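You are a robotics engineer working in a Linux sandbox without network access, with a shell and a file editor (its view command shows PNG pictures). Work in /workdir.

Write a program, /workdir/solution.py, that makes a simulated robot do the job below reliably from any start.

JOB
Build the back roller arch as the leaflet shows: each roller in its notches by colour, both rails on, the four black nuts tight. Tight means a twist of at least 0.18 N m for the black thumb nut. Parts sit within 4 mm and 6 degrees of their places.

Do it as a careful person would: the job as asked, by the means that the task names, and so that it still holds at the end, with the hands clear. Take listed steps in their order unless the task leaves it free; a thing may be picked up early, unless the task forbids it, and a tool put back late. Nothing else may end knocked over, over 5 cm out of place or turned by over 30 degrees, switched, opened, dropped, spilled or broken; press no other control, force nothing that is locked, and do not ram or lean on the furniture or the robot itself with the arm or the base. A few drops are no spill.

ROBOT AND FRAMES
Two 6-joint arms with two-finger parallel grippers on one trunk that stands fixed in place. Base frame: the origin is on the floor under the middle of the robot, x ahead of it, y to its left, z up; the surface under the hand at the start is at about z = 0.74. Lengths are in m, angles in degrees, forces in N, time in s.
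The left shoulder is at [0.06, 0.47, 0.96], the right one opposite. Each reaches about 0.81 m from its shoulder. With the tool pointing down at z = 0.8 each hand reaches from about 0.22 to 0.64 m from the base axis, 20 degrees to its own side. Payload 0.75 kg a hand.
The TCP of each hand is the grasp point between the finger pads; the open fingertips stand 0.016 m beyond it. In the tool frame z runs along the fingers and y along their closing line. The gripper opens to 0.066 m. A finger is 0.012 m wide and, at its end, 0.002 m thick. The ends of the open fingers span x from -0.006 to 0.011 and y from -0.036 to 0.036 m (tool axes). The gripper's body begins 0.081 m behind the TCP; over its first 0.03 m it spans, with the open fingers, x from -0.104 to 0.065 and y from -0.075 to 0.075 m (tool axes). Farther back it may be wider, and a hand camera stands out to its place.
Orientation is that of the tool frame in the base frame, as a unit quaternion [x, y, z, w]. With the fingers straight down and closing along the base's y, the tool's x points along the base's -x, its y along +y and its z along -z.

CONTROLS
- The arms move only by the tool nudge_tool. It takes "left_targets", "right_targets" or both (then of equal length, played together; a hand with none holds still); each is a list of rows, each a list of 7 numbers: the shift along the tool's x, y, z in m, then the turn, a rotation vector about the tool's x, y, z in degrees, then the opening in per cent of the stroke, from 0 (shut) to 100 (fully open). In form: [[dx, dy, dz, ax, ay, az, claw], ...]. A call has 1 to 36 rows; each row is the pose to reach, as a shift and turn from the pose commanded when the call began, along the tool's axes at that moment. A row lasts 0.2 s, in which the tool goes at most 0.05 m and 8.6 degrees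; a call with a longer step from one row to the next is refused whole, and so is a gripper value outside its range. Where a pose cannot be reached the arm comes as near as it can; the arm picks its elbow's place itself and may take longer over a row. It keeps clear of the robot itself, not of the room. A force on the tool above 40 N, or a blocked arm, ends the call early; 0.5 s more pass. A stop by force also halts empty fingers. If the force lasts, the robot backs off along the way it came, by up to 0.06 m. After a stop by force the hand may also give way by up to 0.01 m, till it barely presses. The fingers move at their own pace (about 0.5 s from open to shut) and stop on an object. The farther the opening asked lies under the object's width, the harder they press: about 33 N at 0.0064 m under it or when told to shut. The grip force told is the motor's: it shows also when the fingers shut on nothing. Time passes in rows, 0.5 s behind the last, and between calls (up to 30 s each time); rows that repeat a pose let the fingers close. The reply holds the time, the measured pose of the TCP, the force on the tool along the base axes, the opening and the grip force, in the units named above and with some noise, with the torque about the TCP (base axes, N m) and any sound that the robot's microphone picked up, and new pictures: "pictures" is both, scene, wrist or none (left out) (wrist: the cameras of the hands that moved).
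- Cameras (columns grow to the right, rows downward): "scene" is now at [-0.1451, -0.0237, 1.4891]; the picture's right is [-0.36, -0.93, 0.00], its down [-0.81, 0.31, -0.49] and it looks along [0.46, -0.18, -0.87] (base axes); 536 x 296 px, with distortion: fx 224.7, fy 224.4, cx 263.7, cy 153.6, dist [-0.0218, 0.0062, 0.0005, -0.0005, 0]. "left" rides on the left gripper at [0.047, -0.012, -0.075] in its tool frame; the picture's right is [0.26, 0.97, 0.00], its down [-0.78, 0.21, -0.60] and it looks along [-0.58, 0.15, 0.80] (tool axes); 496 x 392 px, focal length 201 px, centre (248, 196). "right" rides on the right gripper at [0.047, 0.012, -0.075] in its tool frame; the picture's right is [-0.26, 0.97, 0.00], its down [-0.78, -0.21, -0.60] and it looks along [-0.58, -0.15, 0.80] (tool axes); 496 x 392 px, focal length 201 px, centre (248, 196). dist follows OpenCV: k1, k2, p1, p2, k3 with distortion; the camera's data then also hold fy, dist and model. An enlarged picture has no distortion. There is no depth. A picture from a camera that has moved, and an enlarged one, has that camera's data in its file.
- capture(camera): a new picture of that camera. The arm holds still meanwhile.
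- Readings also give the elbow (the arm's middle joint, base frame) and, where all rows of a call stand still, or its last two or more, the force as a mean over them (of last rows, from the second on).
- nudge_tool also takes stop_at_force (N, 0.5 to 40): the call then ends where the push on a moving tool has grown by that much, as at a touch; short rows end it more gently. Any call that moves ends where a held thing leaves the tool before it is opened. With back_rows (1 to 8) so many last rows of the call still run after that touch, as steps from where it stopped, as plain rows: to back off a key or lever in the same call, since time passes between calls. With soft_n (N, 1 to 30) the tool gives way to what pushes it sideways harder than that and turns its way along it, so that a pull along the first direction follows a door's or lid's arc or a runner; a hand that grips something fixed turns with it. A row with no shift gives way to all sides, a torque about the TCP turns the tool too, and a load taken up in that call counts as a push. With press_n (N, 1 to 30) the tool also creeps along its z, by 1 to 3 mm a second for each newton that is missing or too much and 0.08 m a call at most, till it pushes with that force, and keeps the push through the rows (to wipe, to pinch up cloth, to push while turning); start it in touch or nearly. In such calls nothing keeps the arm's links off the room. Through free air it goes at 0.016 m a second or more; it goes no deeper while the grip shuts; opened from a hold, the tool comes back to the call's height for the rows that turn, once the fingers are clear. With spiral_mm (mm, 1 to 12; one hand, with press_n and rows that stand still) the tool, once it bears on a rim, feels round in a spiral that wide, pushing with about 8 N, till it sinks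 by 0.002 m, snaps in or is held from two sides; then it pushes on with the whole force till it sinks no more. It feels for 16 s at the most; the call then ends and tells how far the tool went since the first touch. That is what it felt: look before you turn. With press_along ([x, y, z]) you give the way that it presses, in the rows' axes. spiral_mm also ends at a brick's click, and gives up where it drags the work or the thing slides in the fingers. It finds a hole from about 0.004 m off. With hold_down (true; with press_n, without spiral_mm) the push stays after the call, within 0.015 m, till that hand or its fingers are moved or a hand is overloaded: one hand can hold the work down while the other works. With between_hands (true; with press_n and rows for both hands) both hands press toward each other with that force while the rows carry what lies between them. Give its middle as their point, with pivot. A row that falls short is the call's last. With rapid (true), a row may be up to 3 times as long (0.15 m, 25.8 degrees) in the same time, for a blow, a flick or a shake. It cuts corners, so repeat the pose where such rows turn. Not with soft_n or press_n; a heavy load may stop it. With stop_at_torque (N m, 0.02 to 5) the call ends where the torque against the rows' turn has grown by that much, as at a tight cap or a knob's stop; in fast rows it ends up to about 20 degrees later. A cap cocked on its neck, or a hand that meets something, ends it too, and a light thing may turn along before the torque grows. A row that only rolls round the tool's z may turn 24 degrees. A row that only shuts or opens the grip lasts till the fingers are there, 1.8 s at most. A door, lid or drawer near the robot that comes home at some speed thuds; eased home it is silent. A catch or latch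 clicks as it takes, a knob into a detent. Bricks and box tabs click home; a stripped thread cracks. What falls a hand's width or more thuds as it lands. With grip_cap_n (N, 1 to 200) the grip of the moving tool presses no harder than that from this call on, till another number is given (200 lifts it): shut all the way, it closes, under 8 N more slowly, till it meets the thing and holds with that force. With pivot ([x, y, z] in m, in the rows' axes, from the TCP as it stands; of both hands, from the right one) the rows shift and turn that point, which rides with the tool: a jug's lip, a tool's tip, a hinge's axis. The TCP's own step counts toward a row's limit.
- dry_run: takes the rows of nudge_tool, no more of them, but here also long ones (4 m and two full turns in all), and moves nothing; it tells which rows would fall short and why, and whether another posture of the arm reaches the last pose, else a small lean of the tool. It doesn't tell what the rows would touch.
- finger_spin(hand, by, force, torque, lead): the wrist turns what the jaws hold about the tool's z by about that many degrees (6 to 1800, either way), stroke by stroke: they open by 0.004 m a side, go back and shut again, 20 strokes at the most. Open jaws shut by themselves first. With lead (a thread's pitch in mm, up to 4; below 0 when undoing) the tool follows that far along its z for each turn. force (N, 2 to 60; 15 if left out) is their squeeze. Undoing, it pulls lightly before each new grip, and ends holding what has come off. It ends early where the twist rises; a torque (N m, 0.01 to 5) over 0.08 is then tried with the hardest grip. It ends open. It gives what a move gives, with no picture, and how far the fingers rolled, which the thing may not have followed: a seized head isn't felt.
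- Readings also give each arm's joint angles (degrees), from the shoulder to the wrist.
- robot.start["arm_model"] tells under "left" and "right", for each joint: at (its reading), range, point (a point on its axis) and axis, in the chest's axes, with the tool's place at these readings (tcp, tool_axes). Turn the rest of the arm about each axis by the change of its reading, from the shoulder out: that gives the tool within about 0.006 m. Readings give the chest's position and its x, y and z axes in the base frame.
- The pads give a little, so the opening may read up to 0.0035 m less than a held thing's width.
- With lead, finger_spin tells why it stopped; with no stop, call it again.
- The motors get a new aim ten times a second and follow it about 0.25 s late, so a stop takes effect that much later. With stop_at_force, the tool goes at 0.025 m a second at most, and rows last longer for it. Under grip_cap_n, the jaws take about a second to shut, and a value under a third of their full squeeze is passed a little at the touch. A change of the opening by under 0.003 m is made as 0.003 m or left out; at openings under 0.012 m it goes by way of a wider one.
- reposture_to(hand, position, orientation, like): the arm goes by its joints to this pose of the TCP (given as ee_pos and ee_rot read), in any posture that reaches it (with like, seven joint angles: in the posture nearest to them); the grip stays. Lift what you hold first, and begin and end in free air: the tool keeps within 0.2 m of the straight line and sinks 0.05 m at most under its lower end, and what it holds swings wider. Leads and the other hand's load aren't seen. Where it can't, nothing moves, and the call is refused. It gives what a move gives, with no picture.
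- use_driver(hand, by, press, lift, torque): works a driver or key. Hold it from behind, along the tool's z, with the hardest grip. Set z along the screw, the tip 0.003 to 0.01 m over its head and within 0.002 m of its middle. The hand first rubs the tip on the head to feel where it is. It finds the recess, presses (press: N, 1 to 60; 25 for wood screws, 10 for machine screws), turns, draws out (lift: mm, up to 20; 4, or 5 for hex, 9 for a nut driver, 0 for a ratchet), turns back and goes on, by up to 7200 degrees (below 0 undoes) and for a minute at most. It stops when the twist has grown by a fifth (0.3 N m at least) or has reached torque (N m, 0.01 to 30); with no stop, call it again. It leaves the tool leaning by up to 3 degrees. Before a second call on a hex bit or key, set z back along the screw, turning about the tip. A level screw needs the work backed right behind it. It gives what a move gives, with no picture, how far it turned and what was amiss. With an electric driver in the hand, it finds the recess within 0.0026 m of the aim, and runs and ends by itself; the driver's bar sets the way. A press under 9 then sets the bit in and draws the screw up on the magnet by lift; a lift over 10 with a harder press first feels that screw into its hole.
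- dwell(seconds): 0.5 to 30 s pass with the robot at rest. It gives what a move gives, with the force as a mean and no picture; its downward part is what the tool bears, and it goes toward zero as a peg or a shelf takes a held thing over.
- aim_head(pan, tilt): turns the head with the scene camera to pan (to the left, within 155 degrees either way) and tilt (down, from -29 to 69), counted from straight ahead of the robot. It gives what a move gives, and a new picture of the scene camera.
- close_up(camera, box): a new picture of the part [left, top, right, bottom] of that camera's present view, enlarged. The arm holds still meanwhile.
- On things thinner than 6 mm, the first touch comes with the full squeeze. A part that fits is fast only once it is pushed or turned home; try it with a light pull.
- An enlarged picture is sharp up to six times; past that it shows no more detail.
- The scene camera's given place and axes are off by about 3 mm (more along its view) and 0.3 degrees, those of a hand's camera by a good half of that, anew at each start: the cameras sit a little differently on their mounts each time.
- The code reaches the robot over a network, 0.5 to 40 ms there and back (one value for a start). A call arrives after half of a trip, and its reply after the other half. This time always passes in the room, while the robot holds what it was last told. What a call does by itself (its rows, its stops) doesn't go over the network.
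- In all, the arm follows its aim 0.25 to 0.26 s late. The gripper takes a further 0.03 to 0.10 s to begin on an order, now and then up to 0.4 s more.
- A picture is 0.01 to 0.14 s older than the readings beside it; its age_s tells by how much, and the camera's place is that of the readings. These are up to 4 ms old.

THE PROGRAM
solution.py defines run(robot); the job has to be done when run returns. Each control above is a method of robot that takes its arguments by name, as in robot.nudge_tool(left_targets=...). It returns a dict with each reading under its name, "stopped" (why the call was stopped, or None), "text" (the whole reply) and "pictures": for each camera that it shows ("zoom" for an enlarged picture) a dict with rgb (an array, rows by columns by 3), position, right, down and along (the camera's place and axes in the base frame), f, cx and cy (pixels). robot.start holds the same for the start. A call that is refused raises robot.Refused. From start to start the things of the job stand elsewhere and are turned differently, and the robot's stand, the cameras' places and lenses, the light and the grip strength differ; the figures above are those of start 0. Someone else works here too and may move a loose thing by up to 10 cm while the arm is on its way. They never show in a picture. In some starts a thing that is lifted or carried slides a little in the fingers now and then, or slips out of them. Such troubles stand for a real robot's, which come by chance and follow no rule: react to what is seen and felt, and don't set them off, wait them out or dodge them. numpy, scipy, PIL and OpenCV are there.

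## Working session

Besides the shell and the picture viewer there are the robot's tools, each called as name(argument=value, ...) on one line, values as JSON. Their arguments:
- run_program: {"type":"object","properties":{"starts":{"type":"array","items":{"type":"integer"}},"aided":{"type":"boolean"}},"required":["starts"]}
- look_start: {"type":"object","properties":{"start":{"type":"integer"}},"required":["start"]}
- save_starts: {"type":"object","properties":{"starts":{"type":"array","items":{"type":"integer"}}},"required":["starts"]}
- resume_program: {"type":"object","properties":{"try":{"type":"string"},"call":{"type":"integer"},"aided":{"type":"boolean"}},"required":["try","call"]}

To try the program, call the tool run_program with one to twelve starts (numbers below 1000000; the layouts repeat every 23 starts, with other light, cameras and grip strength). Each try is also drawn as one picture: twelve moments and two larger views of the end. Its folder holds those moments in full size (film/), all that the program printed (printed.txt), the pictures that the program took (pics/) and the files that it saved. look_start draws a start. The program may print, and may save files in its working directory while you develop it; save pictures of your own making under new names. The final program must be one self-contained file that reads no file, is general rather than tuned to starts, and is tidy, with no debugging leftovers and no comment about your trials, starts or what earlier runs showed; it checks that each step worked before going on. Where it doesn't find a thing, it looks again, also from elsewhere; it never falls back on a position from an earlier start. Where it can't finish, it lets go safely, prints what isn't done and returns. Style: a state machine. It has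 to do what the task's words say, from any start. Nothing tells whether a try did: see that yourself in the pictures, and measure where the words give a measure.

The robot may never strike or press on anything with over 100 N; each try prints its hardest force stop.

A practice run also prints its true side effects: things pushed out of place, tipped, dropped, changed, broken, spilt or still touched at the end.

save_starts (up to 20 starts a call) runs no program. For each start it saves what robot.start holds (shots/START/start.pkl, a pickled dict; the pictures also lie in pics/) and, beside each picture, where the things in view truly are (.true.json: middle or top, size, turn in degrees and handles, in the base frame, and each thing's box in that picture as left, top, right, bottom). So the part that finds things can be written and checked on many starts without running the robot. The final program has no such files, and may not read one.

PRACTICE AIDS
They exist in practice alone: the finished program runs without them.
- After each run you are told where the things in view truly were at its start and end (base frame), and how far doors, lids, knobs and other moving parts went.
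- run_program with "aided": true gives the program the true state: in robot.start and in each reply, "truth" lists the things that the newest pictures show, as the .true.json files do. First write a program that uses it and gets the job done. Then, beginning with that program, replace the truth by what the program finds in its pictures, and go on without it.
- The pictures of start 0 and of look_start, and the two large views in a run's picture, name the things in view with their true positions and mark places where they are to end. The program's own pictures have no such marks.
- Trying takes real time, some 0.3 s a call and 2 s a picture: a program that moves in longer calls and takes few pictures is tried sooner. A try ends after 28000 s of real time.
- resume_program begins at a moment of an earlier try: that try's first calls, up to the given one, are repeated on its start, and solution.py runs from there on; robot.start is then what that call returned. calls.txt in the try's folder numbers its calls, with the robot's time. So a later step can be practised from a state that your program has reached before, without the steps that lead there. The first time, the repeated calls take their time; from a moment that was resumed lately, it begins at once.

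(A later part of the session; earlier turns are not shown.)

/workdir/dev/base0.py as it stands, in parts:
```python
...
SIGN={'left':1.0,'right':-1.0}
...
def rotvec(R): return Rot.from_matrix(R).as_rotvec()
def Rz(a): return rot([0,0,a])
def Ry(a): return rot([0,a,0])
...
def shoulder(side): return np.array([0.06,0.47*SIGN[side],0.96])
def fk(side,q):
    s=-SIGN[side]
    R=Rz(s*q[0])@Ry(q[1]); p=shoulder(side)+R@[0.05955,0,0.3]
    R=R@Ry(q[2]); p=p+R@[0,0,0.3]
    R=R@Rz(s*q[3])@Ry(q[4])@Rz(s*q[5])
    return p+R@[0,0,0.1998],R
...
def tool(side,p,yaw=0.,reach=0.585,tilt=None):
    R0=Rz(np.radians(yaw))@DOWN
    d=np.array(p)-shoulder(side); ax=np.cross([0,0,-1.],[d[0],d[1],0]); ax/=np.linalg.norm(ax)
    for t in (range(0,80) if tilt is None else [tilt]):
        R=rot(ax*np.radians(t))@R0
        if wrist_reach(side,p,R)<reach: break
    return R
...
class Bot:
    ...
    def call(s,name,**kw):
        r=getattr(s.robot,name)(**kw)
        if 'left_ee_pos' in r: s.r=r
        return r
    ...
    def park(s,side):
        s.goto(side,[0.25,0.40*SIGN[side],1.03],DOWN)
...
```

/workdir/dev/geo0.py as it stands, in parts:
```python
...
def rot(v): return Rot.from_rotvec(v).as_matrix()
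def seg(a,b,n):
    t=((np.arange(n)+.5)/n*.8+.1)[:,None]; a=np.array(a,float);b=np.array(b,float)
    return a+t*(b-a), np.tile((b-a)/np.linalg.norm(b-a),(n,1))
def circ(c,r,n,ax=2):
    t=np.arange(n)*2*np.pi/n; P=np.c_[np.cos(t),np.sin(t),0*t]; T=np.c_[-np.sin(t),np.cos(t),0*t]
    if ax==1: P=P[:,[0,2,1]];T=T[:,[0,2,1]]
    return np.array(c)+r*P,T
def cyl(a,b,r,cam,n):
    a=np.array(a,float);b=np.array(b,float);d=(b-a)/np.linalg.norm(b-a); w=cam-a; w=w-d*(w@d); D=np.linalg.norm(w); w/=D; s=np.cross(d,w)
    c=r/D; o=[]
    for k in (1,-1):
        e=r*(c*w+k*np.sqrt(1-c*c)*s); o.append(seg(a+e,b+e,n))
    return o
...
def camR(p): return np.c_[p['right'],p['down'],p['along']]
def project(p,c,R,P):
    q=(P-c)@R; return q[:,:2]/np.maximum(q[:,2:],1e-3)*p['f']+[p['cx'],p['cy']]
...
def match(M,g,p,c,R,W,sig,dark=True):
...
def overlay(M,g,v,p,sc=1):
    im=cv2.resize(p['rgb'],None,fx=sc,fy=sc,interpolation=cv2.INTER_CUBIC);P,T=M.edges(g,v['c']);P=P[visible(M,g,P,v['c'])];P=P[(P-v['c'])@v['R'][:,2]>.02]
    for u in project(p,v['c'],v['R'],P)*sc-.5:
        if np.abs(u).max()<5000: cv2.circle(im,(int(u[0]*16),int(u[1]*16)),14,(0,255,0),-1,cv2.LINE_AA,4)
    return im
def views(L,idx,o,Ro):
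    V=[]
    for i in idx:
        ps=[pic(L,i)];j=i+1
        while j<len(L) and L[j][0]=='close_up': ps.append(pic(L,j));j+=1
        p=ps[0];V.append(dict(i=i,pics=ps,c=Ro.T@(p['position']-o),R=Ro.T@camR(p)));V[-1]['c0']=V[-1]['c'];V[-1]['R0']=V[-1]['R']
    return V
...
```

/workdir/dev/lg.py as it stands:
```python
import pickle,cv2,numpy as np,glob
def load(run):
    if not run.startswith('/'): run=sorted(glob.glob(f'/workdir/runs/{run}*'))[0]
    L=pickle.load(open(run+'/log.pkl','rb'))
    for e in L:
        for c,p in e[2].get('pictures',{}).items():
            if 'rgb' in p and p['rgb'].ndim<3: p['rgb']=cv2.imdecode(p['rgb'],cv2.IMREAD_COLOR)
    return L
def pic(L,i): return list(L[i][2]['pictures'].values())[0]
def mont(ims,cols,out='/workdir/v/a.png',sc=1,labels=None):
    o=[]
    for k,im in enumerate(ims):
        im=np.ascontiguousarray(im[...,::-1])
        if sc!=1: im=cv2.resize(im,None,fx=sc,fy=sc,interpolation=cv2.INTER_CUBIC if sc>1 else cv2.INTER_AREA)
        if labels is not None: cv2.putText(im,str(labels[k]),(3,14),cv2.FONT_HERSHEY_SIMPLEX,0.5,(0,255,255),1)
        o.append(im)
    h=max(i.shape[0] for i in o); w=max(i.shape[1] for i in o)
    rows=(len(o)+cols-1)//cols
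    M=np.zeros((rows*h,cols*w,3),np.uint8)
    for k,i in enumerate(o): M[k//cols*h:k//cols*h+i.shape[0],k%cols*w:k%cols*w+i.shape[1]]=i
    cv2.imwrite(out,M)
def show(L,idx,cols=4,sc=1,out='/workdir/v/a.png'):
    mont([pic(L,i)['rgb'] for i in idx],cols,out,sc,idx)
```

View /workdir/v/a.png

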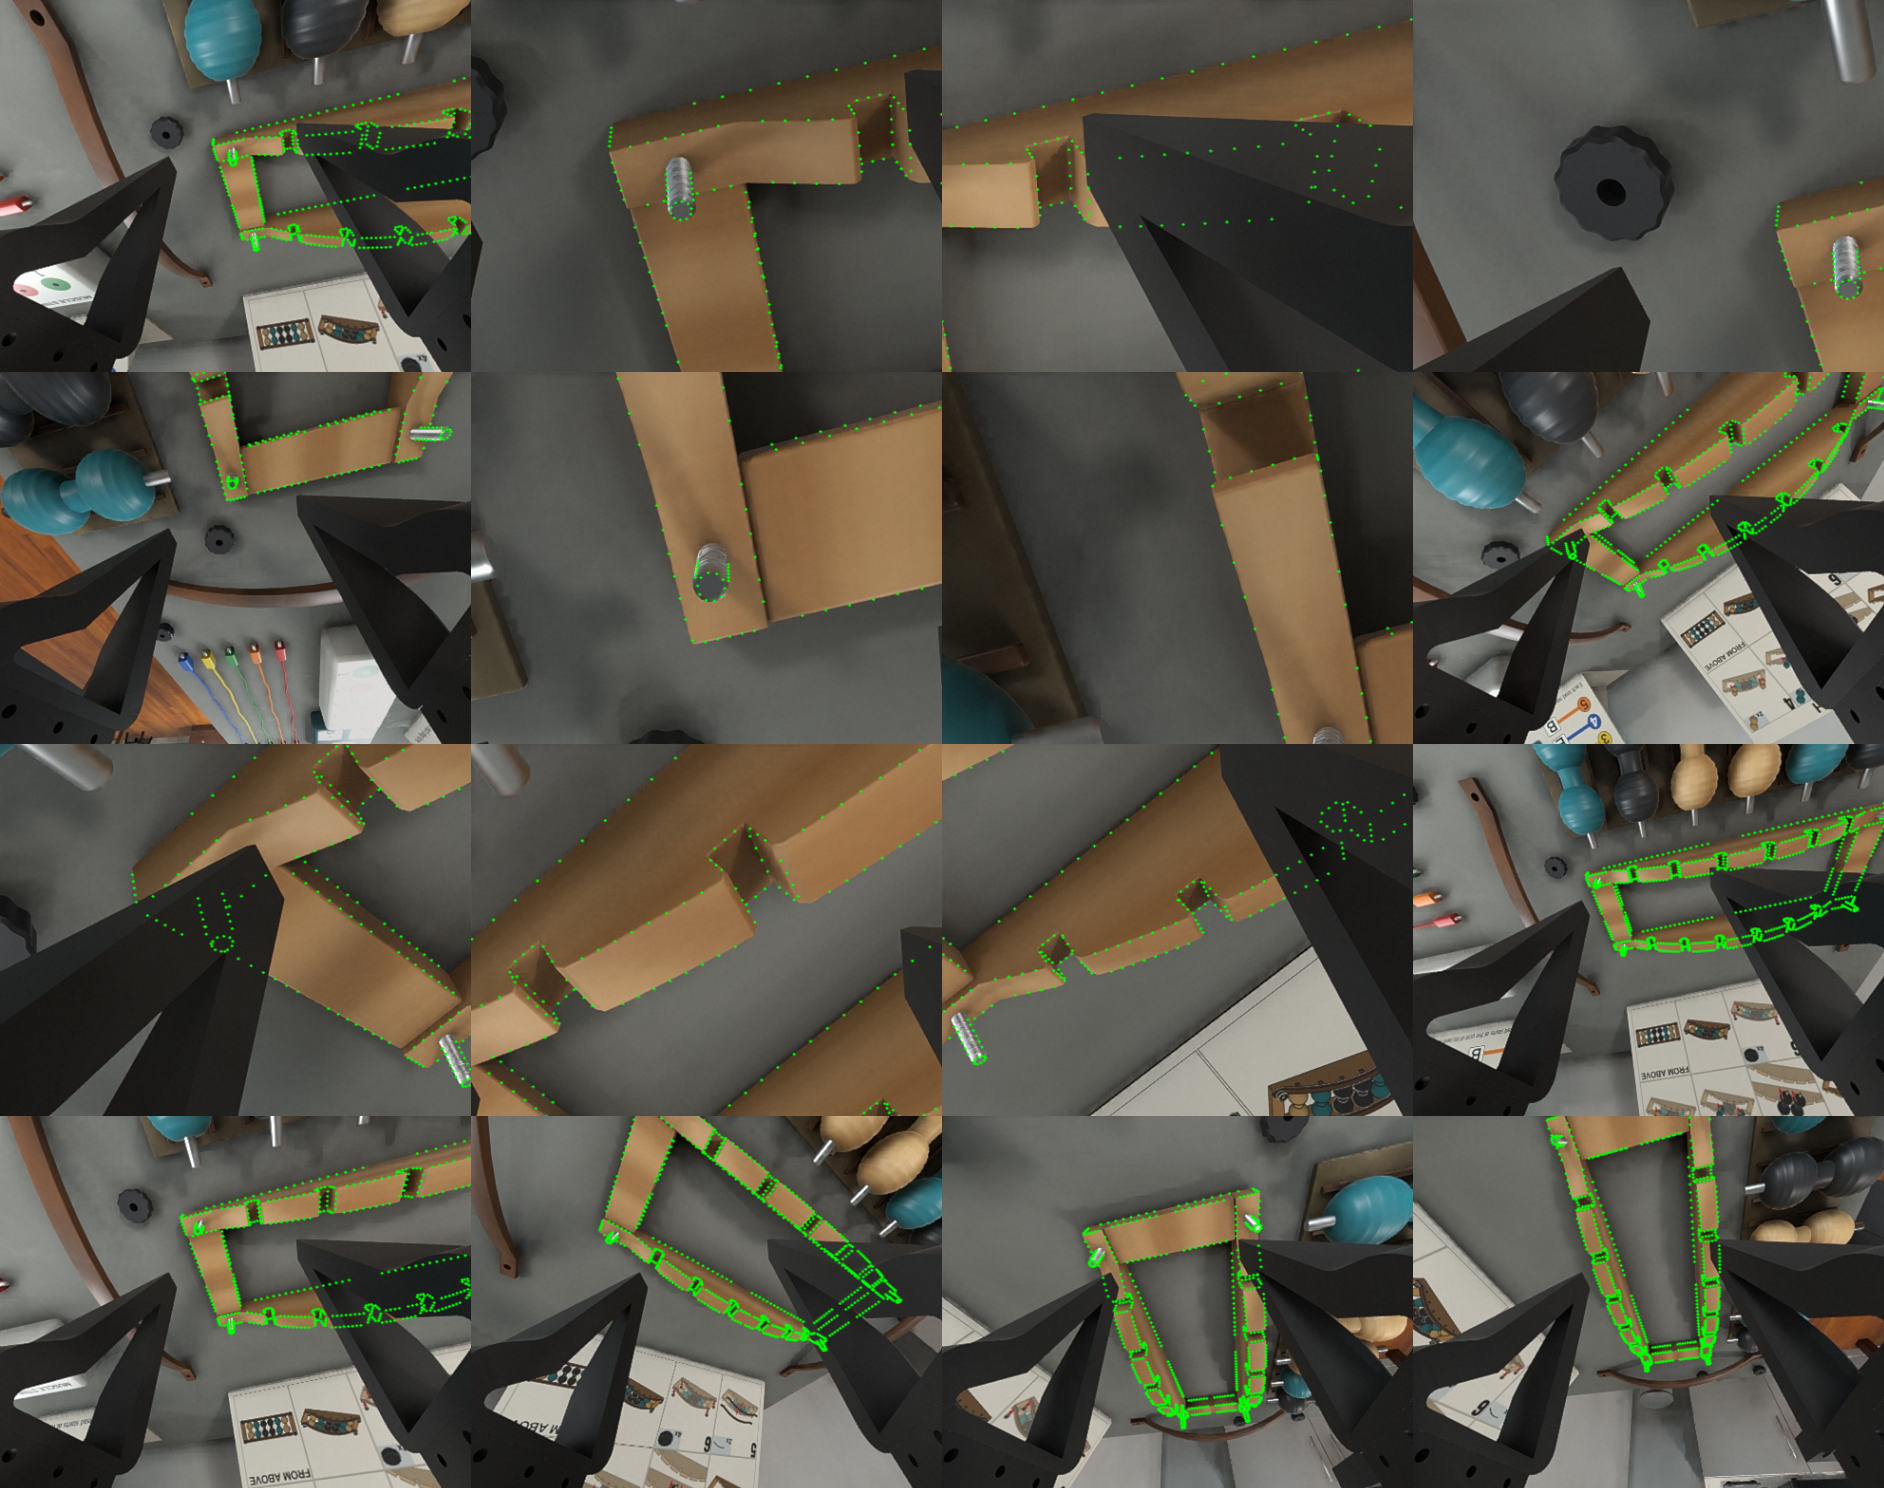

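```bash
cd /workdir/dev; cat > fit2.py <<'E'
from geo0 import *
import base0 as B
import pickle
g,V=pickle.load(open('fit1.pkl','rb'))
L=load('006');L5=load('005')
o=np.array([.52,-.115,.74]);Ro=rot([0,0,-np.pi/2])
D={'left':[],'right':[]}
for k,v in enumerate(V):
    LL=L if k<3 else L5; side=LL[v['i']][1]['camera']; r=LL[v['i']-1][2]
    q=np.radians(np.delete(r[side+'_joint angles'],2)); p,R=B.fk(side,q)
    pe=np.array(r[side+'_ee_pos']);Re=Rot.from_quat(r[side+'_ee_rot']).as_matrix()
    c0=Ro@v['c0']+o;R0=Ro@v['R0'];c=Ro@v['c']+o;R1=Ro@v['R']
    dR=R1@R0.T; tcp=c+dR@(pe-c0)
    print(side,v['i'],np.degrees(q).round(0),'fk',((p-pe)*1000).round(1),'cam',((c-c0)*1000).round(1),'tcp',((tcp-pe)*1000).round(1),'rot',np.degrees(B.rotvec(dR)).round(2),'tool',np.degrees(Re.T@B.rotvec(dR)).round(2))
    D[side].append((q,c0,R0,c,R1,pe,Re))
def axes(side,q):
    s=-B.SIGN[side];R=B.Rz(s*q[0]);A=[np.array([0,0,s]),R[:,1]];P=[B.shoulder(side)]*2
    R=R@B.Ry(q[1]);p=P[0]+R@[.05955,0,.3];A.append(R[:,1]);P.append(p);R=R@B.Ry(q[2]);p=p+R@[0,0,.3];A.append(s*R[:,2]);R=R@B.Rz(s*q[3]);A.append(R[:,1]);R=R@B.Ry(q[4]);A.append(s*R[:,2]);P+=[p]*3
    return np.array(A),np.array(P)
for side in D:
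  for mode in range(3):
    A=[];b=[]
    for q,c0,R0,c,R1,pe,Re in D[side]:
        ax,P=axes(side,q);J=np.r_[np.cross(ax,c0-P).T*1000,ax.T*57.3*3]/57.3
        cols=[J,np.r_[np.eye(3),np.zeros((3,3))]]
        tau=np.array([ax[j]@np.cross(pe-P[j],[0,0,-1]) for j in range(6)])
        if mode>=1: cols+=[np.r_[Re,np.zeros((3,3))],np.r_[np.zeros((3,3)),Re*3]]
        if mode>=2: cols+=[(J*tau)[:,[1,2,4]]]
        A.append(np.hstack(cols));b.append(np.r_[(c-c0)*1000,np.degrees(B.rotvec(R1@R0.T))*3])
    A=np.vstack(A);b=np.concatenate(b);x=np.linalg.solve(A.T@A+.02*np.eye(A.shape[1]),A.T@b)
    r=(b-A@x).reshape(-1,6)/[1,1,1,3,3,3];print(side,mode,x.round(2),'rms',np.sqrt((r**2).mean(0)).round(2))
    if mode==2: print(r.round(2))
E
python3 fit2.py
```

```text
right 5 [ 27.  25. 100.   0.  54.  26.] fk [-0.5  0.1  0.1] cam [ 0.7 -2.2 -1.3] tcp [ 1.2  2.9 -1.7] rot [ 2.67 -0.15  1.9 ] tool [-2.67 -0.15 -1.9 ]
right 11 [ 23.  28.  98.   0.  54. 113.] fk [ 0.2 -0.3  0.1] cam [-1.4 -3.1 -0.4] tcp [ 0.4 -0.1 -2.5] rot [ 2.55 -0.18  2.04] tool [-0.18  2.55 -2.03]
right 16 [ 33.  18. 115.   1.  22.  52.] fk [-0.3 -0.  -0.3] cam [ 2.3 -4.4  0.2] tcp [ 3.4 -1.8  1. ] rot [ 1.16 -0.88  1.21] tool [-1.66 -0.06 -0.9 ]
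right 8 [34. 22. 86.  0. 72. 34.] fk [-0.3 -0.1 -0.5] cam [ 0.1 -2.4 -0.3] tcp [-0.1  4.  -1.1] rot [3.1  0.46 2.65] tool [-3.09  0.45 -2.68]
right 10 [27. 29. 88.  0. 62. 27.] fk [ 0.  -0.1  0.1] cam [ 0.6 -3.2 -1.2] tcp [ 1.   2.9 -1.6] rot [ 3.11 -0.02  2.34] tool [-3.12 -0.01 -2.32]
right 12 [ 29.  38.  66.   0.  76. -16.] fk [-0.5  0.2  0.3] cam [ 0.7 -1.8 -2.8] tcp [-0.7  4.6 -1.2] rot [ 3.21 -0.01  2.85] tool [-2.27 -2.26 -2.86]
right 14 [ 22.  38.  79.   0.  65. -68.] fk [ 0.5 -0.2 -0. ] cam [ 0.7 -0.9 -4.7] tcp [-0.8  3.7 -1.9] rot [ 3.22 -0.4   2.33] tool [ 0.43 -3.17 -2.39]
right 16 [ 29.  38.  65.  -0.  77. -61.] fk [-0.3  0.4 -0.1] cam [ 0.5 -0.2 -3.7] tcp [-2.1  4.7 -0.8] rot [3.28 0.05 2.89] tool [-0.04 -3.3  -2.87]
right 18 [ 38.  47.  42.  -0.  85. -52.] fk [-0.2 -0.1 -0.4] cam [ 1.2 -0.3 -2.3] tcp [-2.6  4.4  0.5] rot [3.04 0.38 3.43] tool [-0.6  -3.34 -3.1 ]
right 20 [41. 46. 61. -0. 74. 41.] fk [ 0.   0.  -0.2] cam [-0.  -2.9  0.6] tcp [-0.5  3.6 -0.5] rot [3.24 0.72 2.72] tool [-3.21  0.7  -2.76]
right 22 [ 34.  19. 119. -43.   2.  60.] fk [-0.3  0.2  0. ] cam [ 2.  -3.   0.9] tcp [ 2.1 -1.5  2.3] rot [ 0.6  -0.81  0.89] tool [-0.86 -0.82 -0.63]
left 31 [52. 47. 44. -0. 73. 52.] fk [-0.2  0.   0.3] cam [-4.6 -8.2 -5.1] tcp [-1.9 -7.9 -2.7] rot [ 1.06 -2.4  -0.81] tool [-0.86 -2.16  1.45]
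left 33 [46. 55. 42.  0. 77. 46.] fk [ 0.2  0.2 -0. ] cam [-4.4 -6.9 -5.3] tcp [-1.4 -6.6 -3.1] rot [ 1.12 -2.23 -1.18] tool [-1.03 -2.13  1.42]
left 35 [47. 54. 42.  0. 57.  1.] fk [-0.  -0.4  0.5] cam [-5.  -8.2 -3.8] tcp [-4.  -8.2 -2.5] rot [ 1.41 -2.27 -1.03] tool [-1.87 -0.57  2.09]
left 37 [ 42.  55.  41.   0.  70. -48.] fk [0.5 0.  0.4] cam [-3.7 -6.6 -3.1] tcp [-2.6 -5.4 -3.8] rot [ 1.56 -2.02 -1.12] tool [-1.79  1.3   1.69]
left 39 [ 46.  55.  41.   0.  58. -44.] fk [-0.3 -0.4  0.4] cam [-4.1 -8.1 -1.9] tcp [-3.7 -7.4 -2.6] rot [ 1.53 -1.95 -1.06] tool [-1.42  1.05  2.04]
left 41 [ 52.  54.  44.  -2.  25. -37.] fk [ 0.5  0.3 -0.6] cam [-6.9 -9.8 -1.1] tcp [ -8.3 -10.5  -1.3] rot [ 1.31 -2.42 -1.07] tool [-0.75 -0.03  2.85]
left 43 [55. 60. 40.  0. 38. 55.] fk [-0.3 -0.3  0. ] cam [-7.2 -9.4 -4. ] tcp [ -5.9 -10.3  -1.2] rot [ 0.89 -2.45 -1.2 ] tool [-0.08 -1.3   2.56]
left 45 [50. 42. 83.  1. 11. 30.] fk [ 0.  -0.1 -0.2] cam [ -7.6 -11.5  -3.7] tcp [ -8.  -13.8  -1.6] rot [ 0.85 -2.06 -2.09] tool [ 0.24 -0.6   2.99]
left 0 [ 0.6   0.95 -1.44 -2.51 -0.08 -0.16 -6.72 -5.12 -1.13] rms [0.6  0.71 0.47 0.13 0.11 0.06]
left 1 [ 0.68  0.66 -1.04 -2.64 -0.19 -0.06 -5.64 -4.29 -0.59  0.2  -1.    1.58  0.15  0.04 -0.02] rms [0.54 0.42 0.35 0.07 0.09 0.11]
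left 2 [ 0.66  1.24 -1.32 -2.63 -0.2  -0.06 -5.82 -4.31 -0.16  0.25 -0.98  1.41  0.15  0.02  0.   -0.7   0.43  0.3 ] rms [0.51 0.45 0.27 0.07 0.09 0.11]
[[ 0.19  0.15 -0.13  0.01  0.01  0.01]
 [ 0.45  0.73  0.36 -0.13  0.04 -0.13]
 [-0.19 -0.25 -0.1   0.09 -0.07  0.05]
 [ 0.49  0.5  -0.45 -0.04  0.   -0.09]
 [ 0.36 -0.33  0.41  0.09  0.21 -0.02]
 [-0.55  0.07  0.15  0.06 -0.1   0.09]
 [ 0.18 -0.17 -0.17 -0.03  0.02  0.06]
 [-1.04 -0.77 -0.08 -0.04 -0.08  0.23]]
right 0 [-0.4   0.19 -0.44  2.95 -1.19 -3.93 -2.52 -4.84 -1.75] rms [1.1  1.06 0.76 0.12 0.1  0.11]
right 1 [-0.5  -0.36  0.22  3.   -1.28 -2.38 -1.86 -4.03 -1.11 -1.45 -0.57  2.36  0.07 -0.06 -1.73] rms [0.21 0.31 0.51 0.11 0.08 0.11]
right 2 [-0.55  0.64  0.15  3.   -1.33 -2.28 -3.26 -4.33 -0.3  -1.37 -0.79  1.34  0.03 -0.05 -1.87 -1.15 -1.06  0.19] rms [0.17 0.28 0.33 0.08 0.07 0.11]
[[ 0.09  0.25  0.37 -0.06 -0.02  0.04]
 [-0.02  0.27 -0.51 -0.13  0.05  0.2 ]
 [-0.07 -0.36 -0.08  0.08  0.09  0.08]
 [ 0.18 -0.09  0.57 -0.02  0.07  0.01]
 [ 0.08 -0.51  0.03  0.17  0.06  0.11]
 [-0.37  0.09 -0.28 -0.07 -0.08 -0.02]
 [ 0.09 -0.2  -0.45  0.07 -0.11  0.06]
 [-0.3   0.18  0.08 -0.01 -0.05 -0.08]
 [ 0.15 -0.08 -0.1   0.04  0.09 -0.23]
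 [ 0.16 -0.1   0.38  0.09 -0.03 -0.01]
 [-0.05  0.47 -0.01  0.05  0.04 -0.07]]
```

```bash
cd /workdir/dev; cat > fit3.py <<'E'
from geo0 import *
import base0 as B
exec(open('fit2.py').read().split("for side in D:")[0].replace("print(side","(side"))
def design(side,q,c0,pe,Re):
    ax,P=axes(side,q);J=np.r_[np.cross(ax,c0-P).T*1000,ax.T*57.3*3]/57.3
    tau=np.array([ax[j]@np.cross(pe-P[j],[0,0,-1]) for j in range(6)])
    return np.hstack([J,np.r_[np.eye(3),np.zeros((3,3))],np.r_[Re,np.zeros((3,3))],np.r_[np.zeros((3,3)),Re*3],(J*tau)[:,[1,2,4]]])
A=np.vstack([design('right',q,c0,pe,Re) for q,c0,R0,c,R1,pe,Re in D['right']]);b=np.concatenate([np.r_[(c-c0)*1000,np.degrees(B.rotvec(R1@R0.T))*3] for q,c0,R0,c,R1,pe,Re in D['right']])
X=np.linalg.solve(A.T@A+.05*np.eye(18),A.T@b)
def cviews(idx,o,Ro):
    V=views(L,idx,o,Ro)
    for v in V:
        r=L[v['i']-1][2];side='right';q=np.radians(np.delete(r[side+'_joint angles'],2));p=v['pics'][0]
        d=design(side,q,p['position'],np.array(r[side+'_ee_pos']),Rot.from_quat(r[side+'_ee_rot']).as_matrix())@X
        v['c']=v['c0']=Ro.T@(p['position']+d[:3]/1000-o);v['R']=v['R0']=Ro.T@rot(np.radians(d[3:]/3))@camR(p)
    return V
class Roller:
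    g=dict(sc=.0255,a=.0205,b=.0217,wr=.010,ar=.004,L=.062);fixed=[]
    @classmethod
    def edges(c,g,cam):
        o=[]
        for k in (1,-1):
            S=np.array([g['b'],g['a'],g['b']]);C=np.array([0,k*g['sc'],0]);w=(cam-C)/S;D=np.linalg.norm(w);w/=D
            e1=np.cross(w,[0,1,0]);e1/=np.linalg.norm(e1);e2=np.cross(w,e1);t=np.arange(48)[:,None]*np.pi/24
            P=C+S*(w/D+np.sqrt(1-1/D**2)*(np.cos(t)*e1+np.sin(t)*e2));T=S*(-np.sin(t)*e1+np.cos(t)*e2);o.append((P,T/np.linalg.norm(T,axis=1)[:,None]))
            o+=cyl([0,k*.046,0],[0,k*(g['L']-.001),0],g['ar'],cam,8);o.append(circ([0,k*g['L'],0],g['ar']*.85,12,1))
        o+=cyl([0,-.006,0],[0,.006,0],g['wr'],cam,8)
        return np.vstack([p for p,t in o]),np.vstack([t for p,t in o])
    @classmethod
    def inside(c,g,P,m=.0005):
        s=np.abs(P[...,1]);r=np.hypot(P[...,0],P[...,2])
        return (((s-g['sc'])/(g['a']-m))**2+(r/(g['b']-m))**2<1)|((s<.02)&(r<g['wr']-m))|((s<g['L']-m)&(r<g['ar']-2*m))
class Rail:
    g=dict(t=.009,top=.0505,a=.1485,w=.008,L=.18,hu=.165,hr=.0037,tm=.009);fixed=['L']
    @staticmethod
    def prof(g,u):
        rise=g['top']-g['t'];R=(g['a']**2+rise**2)/2/rise
        return np.maximum(g['t'],g['top']-R+np.sqrt(np.maximum(R*R-u*u,0)))
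    @classmethod
    def edges(c,g,cam):
        o=[];pr=lambda u:c.prof(g,u);L=g['L'];w=g['w']
        for dz in (0,1):
            P,T=seg([-.018,w,0],[L+.018,w,0],45);P[:,2]=pr(P[:,0]);T[:,2]=(pr(P[:,0]+1e-4)-P[:,2])/1e-4;P[:,2]-=dz*np.where(P[:,0]>g['a'],g['t'],g['tm']);o.append((P,T))
            o.append(seg([L,0,g['t']*dz],[L,w,g['t']*dz],3))
        o.append(seg([L,w,0],[L,w,g['t']],3))
        P=np.vstack([p for p,t in o]);T=np.vstack([t for p,t in o]);o=[]
        for m in ([1,1,1],[1,-1,1],[-1,1,1],[-1,-1,1]): o.append((P*m,T*m))
        for k in (1,-1): o.append(circ([k*g['hu'],0,g['t']],g['hr'],16))
        return np.vstack([p for p,t in o]),np.vstack([t for p,t in o])
    @classmethod
    def inside(c,g,P,m=.0004):
        u,v,z=np.abs(P[...,0]),np.abs(P[...,1]),P[...,2];top=c.prof(g,u)
        return (u<g['L']-m)&(v<g['w']-m)&(z<top-m)&(z>top-np.where(u>g['a'],g['t'],g['tm'])+m)
class Nut:
    g=dict(r=.0125,h=.014,hr=.0033,z0=0.0);fixed=[]
    @classmethod
    def edges(c,g,cam):
        o=[circ([0,0,g['h']],g['r'],60),circ([0,0,g['z0']],g['r'],60),circ([0,0,g['h']],g['hr'],24)]
        return np.vstack([p for p,t in o]),np.vstack([t for p,t in o])
    @classmethod
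    def inside(c,g,P,m=.0003):
        return (np.hypot(P[...,0],P[...,1])<g['r']-m)&(P[...,2]<g['h']-m)&(P[...,2]>g['z0']+m)
def fitobj(M,idx,o,Ro,dark,sigs):
    g=dict(M.g);V=cviews(idx,np.array(o),Ro);keys=[k for k in g if k not in M.fixed];x=np.zeros(len(keys)+6+6*len(V));K=len(keys)
    def un(x):
        gg=dict(g,**{k:g[k]+x[j]*.001 for j,k in enumerate(keys)});Q=rot(x[K+3:K+6]*.01)
        return gg,[(Q@(v['c0']+x[K+6+6*a:K+9+6*a]*.001)+x[K:K+3]*.001,Q@rot(x[K+9+6*a:K+12+6*a]*.004)@v['R0']) for a,v in enumerate(V)]
    for sig in sigs:
        gg,C=un(x)
        ms=[[match(M,gg,p,c,R,int(np.ceil(2.5*sig*(p['f']/201)**.8)),sig*(p['f']/201)**.8,dark) for p in v['pics']] for v,(c,R) in zip(V,C)]
        def res(x):
            gg,C=un(x);r=[x[:K+6]*.1,x[K+6:]*1.]
            for v,m,(c,R) in zip(V,ms,C):
                P,_=M.edges(gg,c);r+=[((project(p,c,R,P[i])-q)*n).sum(1)*wt/(p['f']/201)**.6 for p,(i,q,n,wt,off) in zip(v['pics'],m)]
            return np.concatenate(r)
        s=least_squares(res,x,loss='cauchy',f_scale=sig*.6,max_nfev=5);x=s.x
    gg,C=un(x);print(np.median(np.abs(s.fun)).round(2),{k:round(float(x)*1000,2) for k,x in gg.items()},x[K:K+6],np.abs(x[K+6:]).max())
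    for v,(c,R) in zip(V,C): v['c']=c;v['R']=R
    return gg,V
ims=[]
g,V=fitobj(Roller,[22,26,30,11],[.364,-.267,.768],rot([0,0,np.radians(-91)]),True,[3,2,2,1.5,1,1]);ims+=[overlay(Roller,g,v,v['pics'][1]) for v in V[:3]]
g,V=fitobj(Rail,[5,11,16,22,26,30,34,38,42,45,48,51,55,59],[.52,-.376,.74],np.eye(3),False,[3,2,2,1.5,1,1]);ims+=[overlay(Rail,g,v,v['pics'][-1]) for v in V[6:11]]+[overlay(Rail,g,v,v['pics'][0]) for v in V[1:2]]
g,V=fitobj(Nut,[51,55,59,34,38,42,45,48],[.334,-.442,.74],np.eye(3),False,[3,2,2,1.5,1,1]);ims+=[overlay(Nut,g,v,v['pics'][1]) for v in V[:2]]+[overlay(Nut,g,V[6],V[6]['pics'][0],4)[300:692,:496]]
mont(ims,4,sc=.95)
E
time python3 fit3.py
```

```text
0.18 {'sc': 25.95, 'a': 21.88, 'b': 21.93, 'wr': 10.06, 'ar': 3.78, 'L': 62.01} [-1.344   0.0869  2.9274  0.3784  0.0041  0.1892] 0.8589852068467816
0.12 {'t': 8.16, 'top': 49.62, 'a': 148.19, 'w': 7.9, 'L': 180.0, 'hu': 165.15, 'hr': 3.66, 'tm': 7.8} [-0.1033  0.5772  1.4171  0.2123 -0.2688  0.8365] 26.474286756440524
0.33 {'r': 12.53, 'h': 11.35, 'hr': 3.12, 'z0': 2.88} [ 0.1949  0.0632 -0.1233 -4.287  -0.5558 -0.1306] 1.0562065054846663
real	0m15.542s
user	0m21.869s
sys	0m0.183s
```

View /workdir/v/a.png

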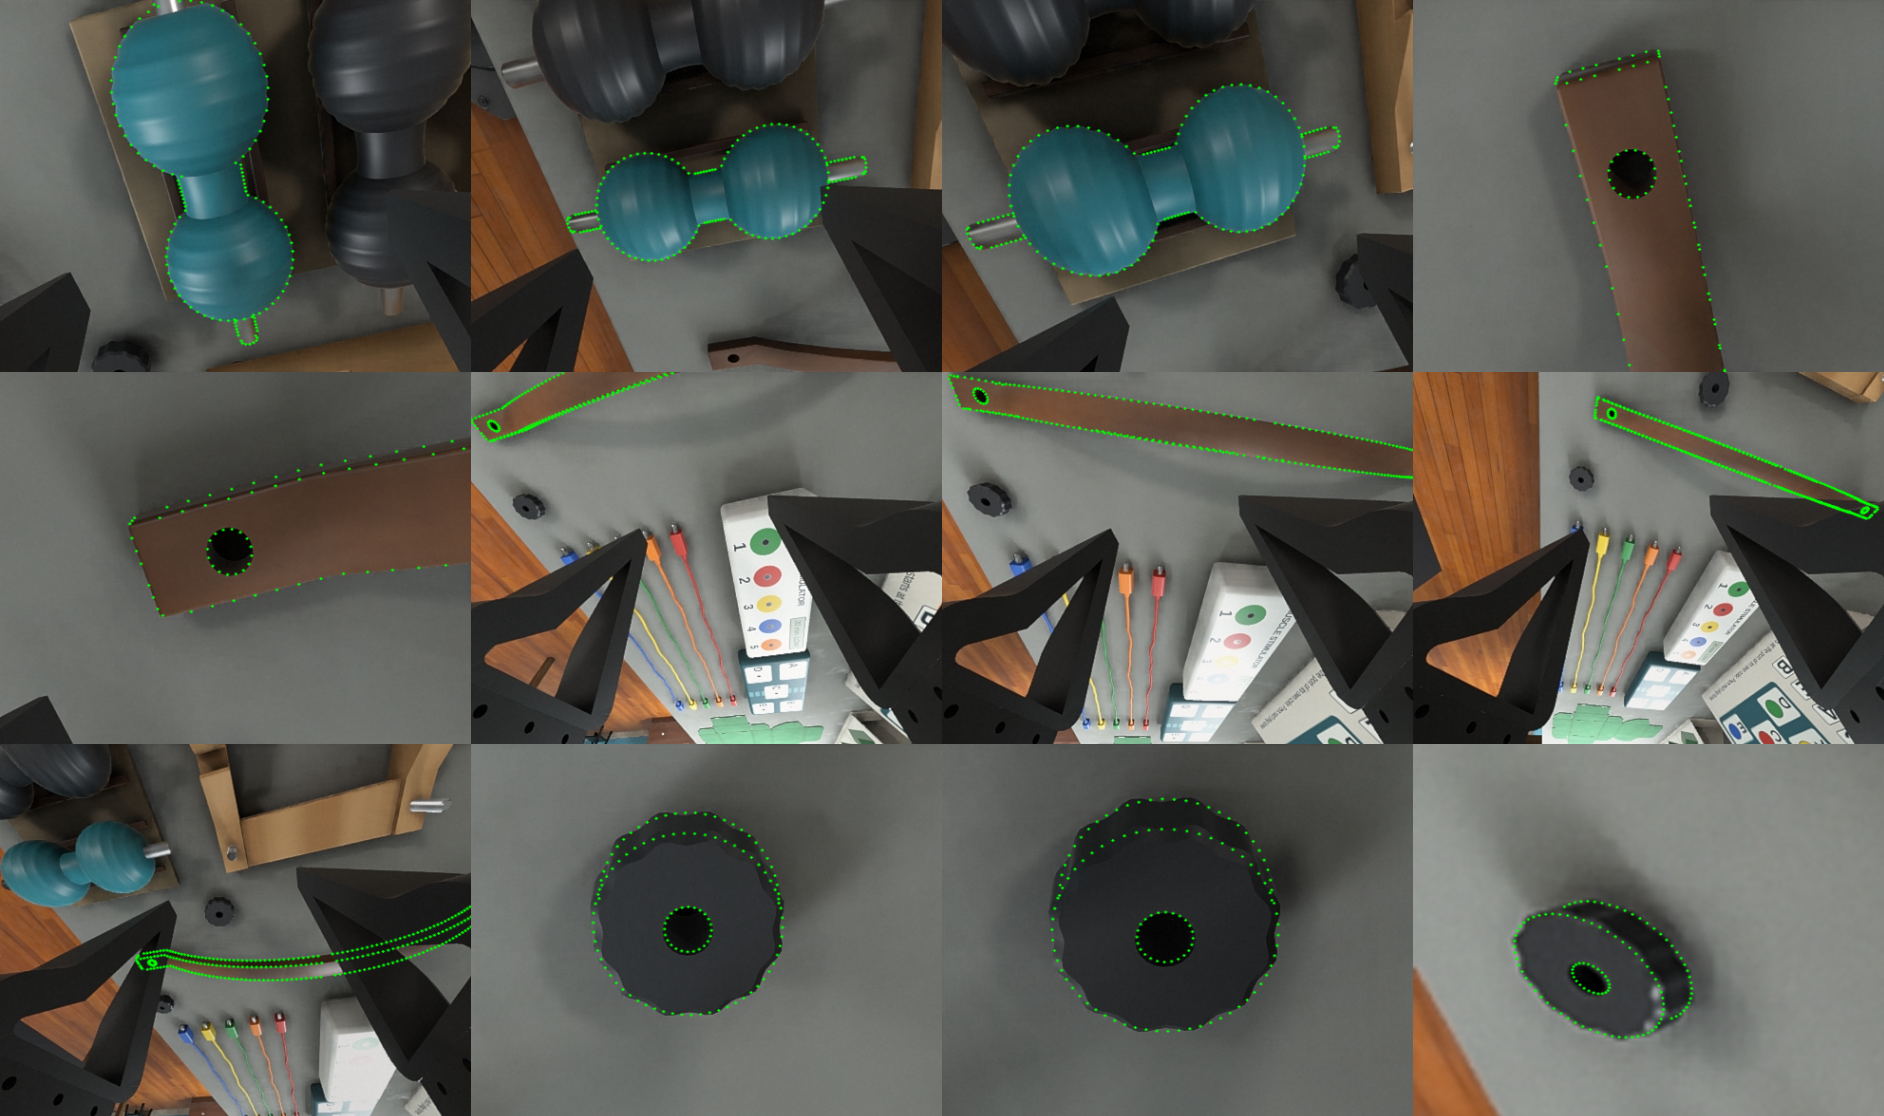

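```bash
cd /workdir/dev; python3 - <<'E'
from lg import *
L=load('006')
ims=[]
for i in [59,63,65,71,73,75]:
    im=pic(L,i)['rgb']; im=(255*(im/255.)**.6).astype(np.uint8)
    im=cv2.resize(im[100:],None,fx=1.9,fy=1.9,interpolation=cv2.INTER_CUBIC)
    for x in range(0,496,50): cv2.putText(im,str(x),(int(x*1.9),552),0,.4,(255,0,0),1); cv2.line(im,(int(x*1.9),530),(int(x*1.9),555),(255,0,0))
    for y in range(100,392,50): cv2.putText(im,str(y),(0,int((y-100)*1.9)+10),0,.4,(255,0,0),1); cv2.line(im,(0,int((y-100)*1.9)),(25,int((y-100)*1.9)),(255,0,0))
    ims.append(im)
mont(ims,2)
E
```

```text
(no output)
```

View /workdir/v/a.png

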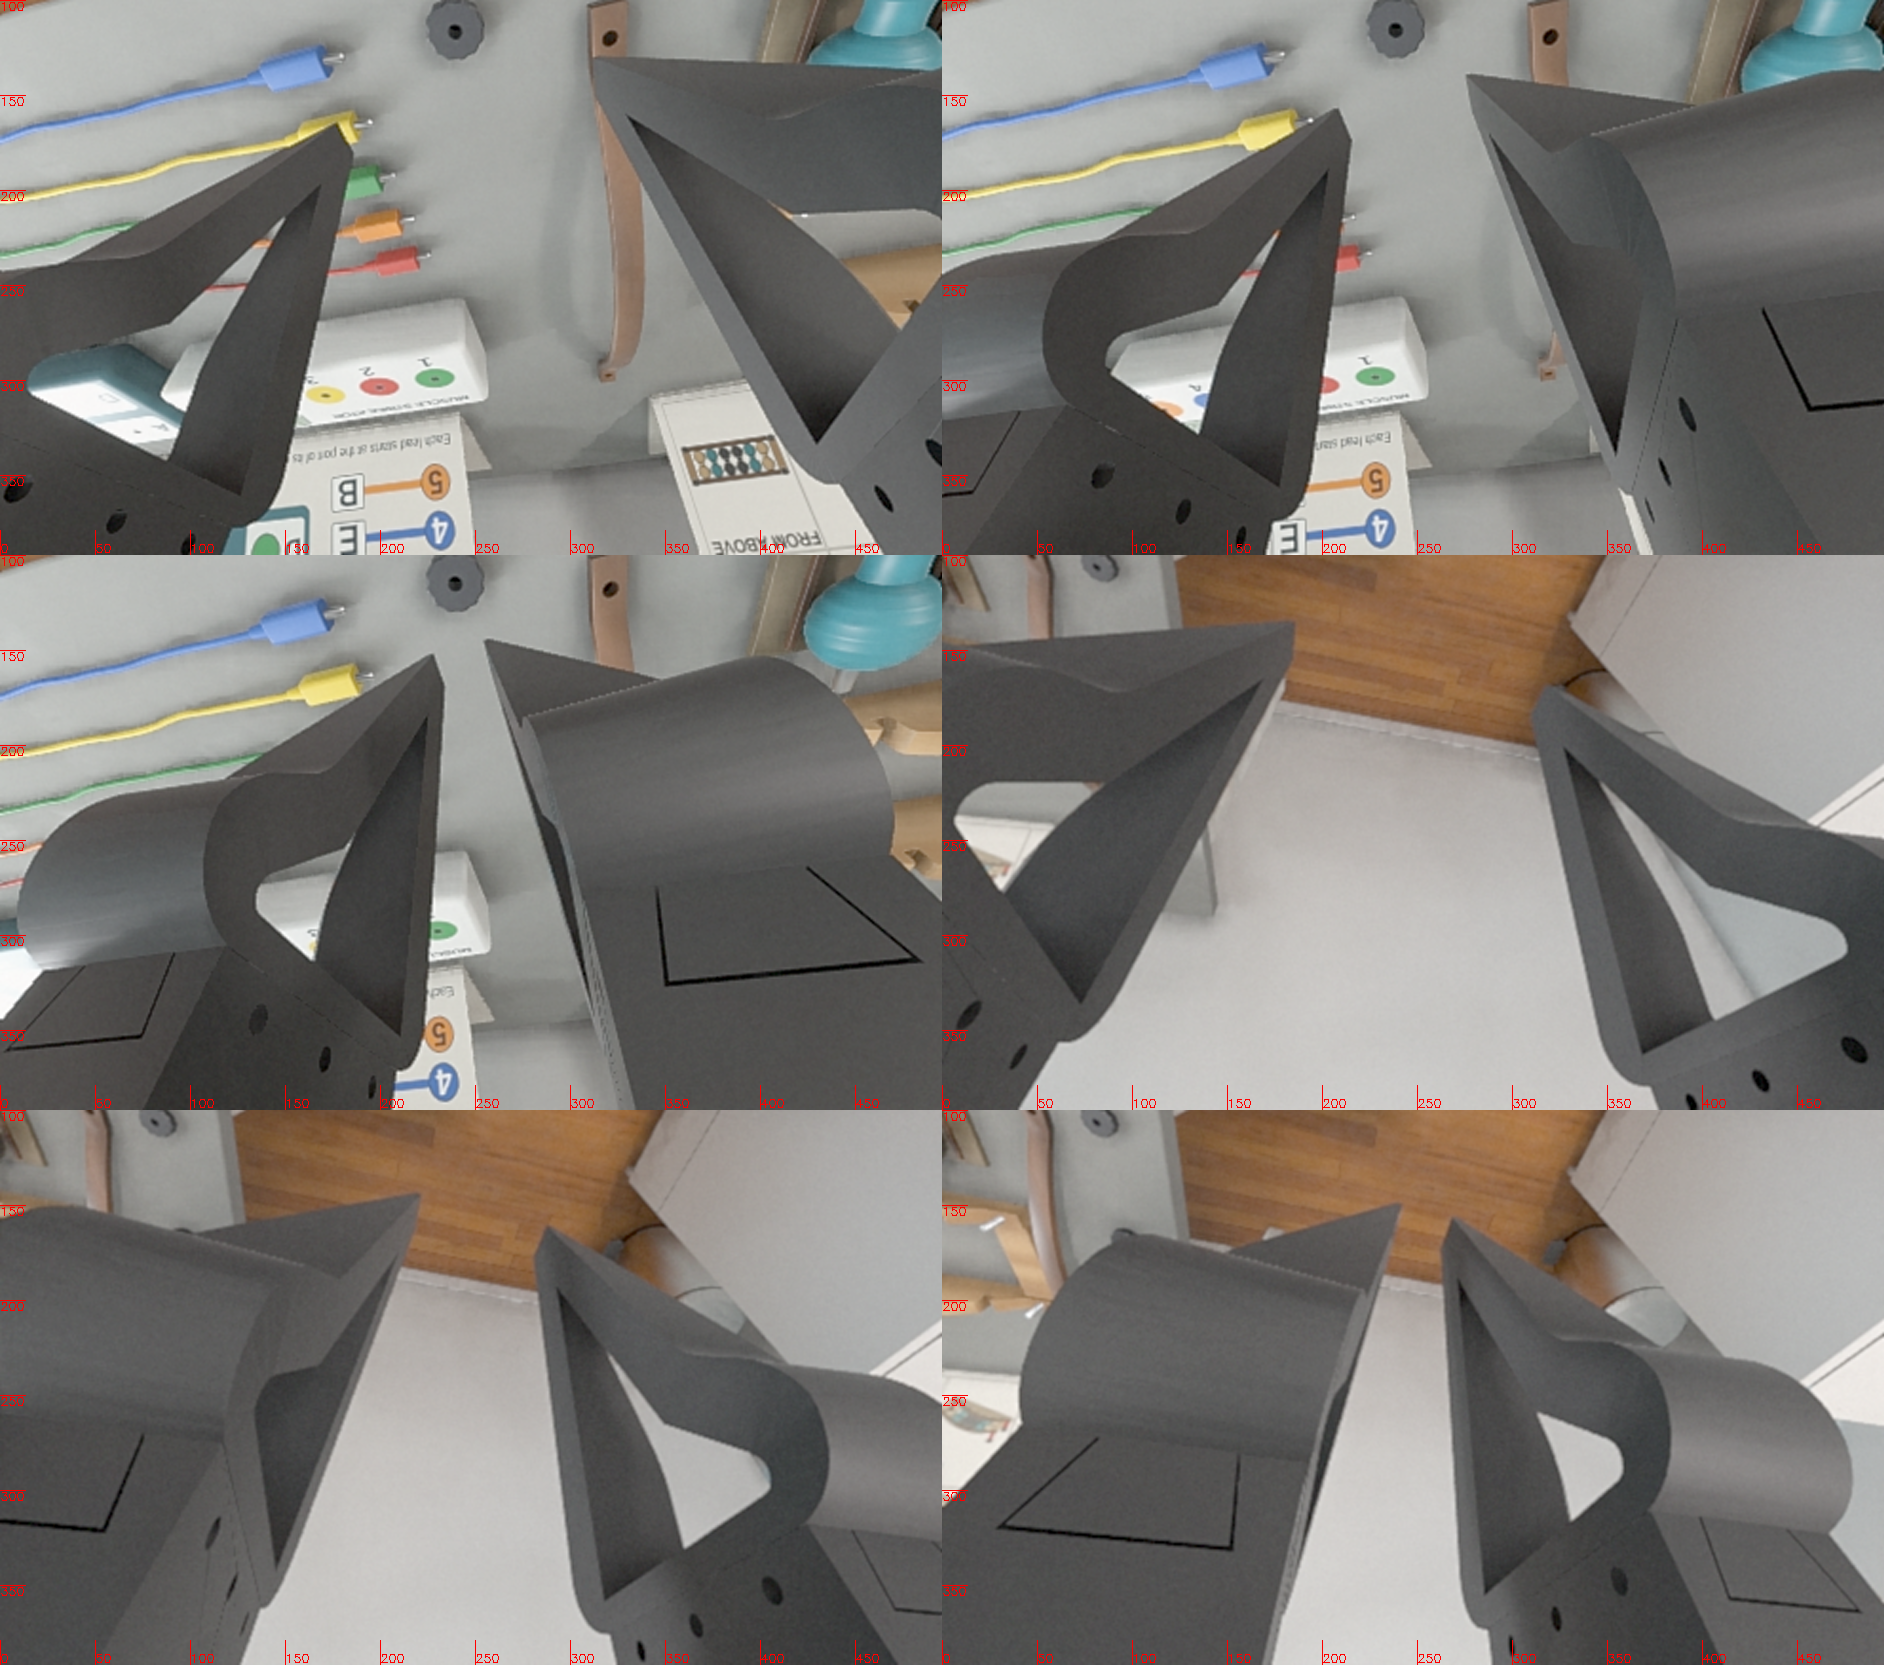

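```bash
cd /workdir/dev; python3 - <<'E'
import numpy as np,pickle
np.set_printoptions(precision=4,suppress=True)
from scipy.spatial.transform import Rotation as Rot
# nominal mount, averaged
for side in ['left','right']:
    A=[]
    for s in range(23):
        d=pickle.load(open(f'../shots/{s}/start.pkl','rb'));Rt=Rot.from_quat(d[side+'_ee_rot']).as_matrix();p=d['pictures'][side]
        A.append(np.r_[Rt.T@(p['position']-np.array(d[side+'_ee_pos'])),Rt.T@p['right'],Rt.T@p['down'],Rt.T@p['along']])
    A=np.array(A);print(side,A.mean(0),A.std(0).max())
m=A.mean(0);c=m[:3];R=m[3:].reshape(3,3).T
def bp(u,v,y):
    d=R@[(u/1.9-248)/200.9,(100+v/1.9-196)/200.9,1];return (c+d*(y-c[1])/d[1])*1000
for u,v in [(338,123),(353,150),(277,500),(250,524),(150,255),(320,185),(240,495),(170,322),(30,375)]: print(bp(u,v,-.033))
for u,v in [(593,58),(596,90),(810,470),(765,118),(627,117),(817,442)]: print(bp(u,v,.033))
print('gap33')
for u,v in [(1337,110),(1351,142),(1306,495),(1185,232),(1110,240),(1060,280),(1042,340),(1065,405),(1280,520)]: print(bp(u-942,v,-.0165))
print('gap13')
for u,v in [(432,654),(444,685),(420,1045),(320,770),(255,775),(215,815),(203,880),(225,948)]: print(bp(u,v-555,-.0065))
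E
```

```text
left [ 0.0473 -0.0124 -0.0754  0.2563  0.9666 -0.     -0.7758  0.2057 -0.5966
 -0.5766  0.1529  0.8026] 0.0012470067140674076
right [ 0.047   0.0123 -0.0756 -0.2567  0.9665  0.0004 -0.7756 -0.2057 -0.5968
 -0.5767 -0.1534  0.8024] 0.0012104863476665704
[ 10.8166 -33.      12.8936]
[  2.1004 -33.      13.2605]
[-13.5859 -33.     -58.623 ]
[ -9.6412 -33.     -62.0578]
[ 24.1298 -33.     -44.5596]
[  6.5348 -33.      -8.2847]
[ -5.7548 -33.     -59.937 ]
[ 16.9514 -33.     -48.8953]
[ 24.8907 -33.     -59.0777]
[ 9.2899 33.     17.1488]
[ 1.0538 33.     16.4994]
[ -5.171   33.     -62.3295]
[ 25.7876  33.     -45.7599]
[ 6.0371 33.     -7.968 ]
[ -0.3766  33.     -61.5246]
gap33
[ 11.5336 -16.5     10.3236]
[  1.8729 -16.5     10.7423]
[ -8.3687 -16.5    -60.3584]
[ 27.0992 -16.5    -48.0256]
[ 32.2022 -16.5    -54.0318]
[ 32.951  -16.5    -58.5772]
[ 31.1944 -16.5    -62.0002]
[ 27.1914 -16.5    -64.2643]
[ -3.2645 -16.5    -63.8331]
gap13
[12.4897 -6.5     9.0184]
[ 3.1543 -6.5    10.2756]
[ -1.9671  -6.5    -62.107 ]
[ 28.6242  -6.5    -50.0384]
[ 33.7733  -6.5    -56.1747]
[ 34.4902  -6.5    -60.4001]
[ 32.8232  -6.5    -63.6002]
[ 29.281   -6.5    -65.5933]
```

```bash
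cd /workdir; cat > dev/e3.py <<'E'
def main(b):
    b.park('left')
    s='right'
    rng=np.random.default_rng(1)
    for pt,yaw in [([.50,-.25,.86],0),([.36,-.3,.86],0),([.56,-.12,.88],-60)]:
        R=tool(s,pt,yaw)
        r=b.call('reposture_to',hand=s,position=pt,orientation=[float(x) for x in Rot.from_matrix(R).as_quat()])
        print(r['text'].replace('\n',' | ')[300:])
        for k in range(4): b.call('dwell',seconds=[.5,1,3,10][k])
        def raw(d,w=(0,0,0),n=1,hold=0):
            rows=[[*map(float,R.T@np.array(d)*i/n),*map(float,np.array(w)*i/n),100] for i in range(1,n+1)]
            b.call('nudge_tool',right_targets=rows+[rows[-1]]*hold,pictures='none')
        for ax in [2,0,1]:
            for sg in [1,-1,-1,1]:
                for k in range(6):
                    raw(np.eye(3)[ax]*.003*sg)
                b.call('dwell',seconds=2)
        for k in range(25):
            raw(rng.normal(size=3)*.006,rng.normal(size=3)*.8,n=2,hold=1)
E
cat dev/base0.py dev/e3.py > solution.py
```

```text
(no output)
```

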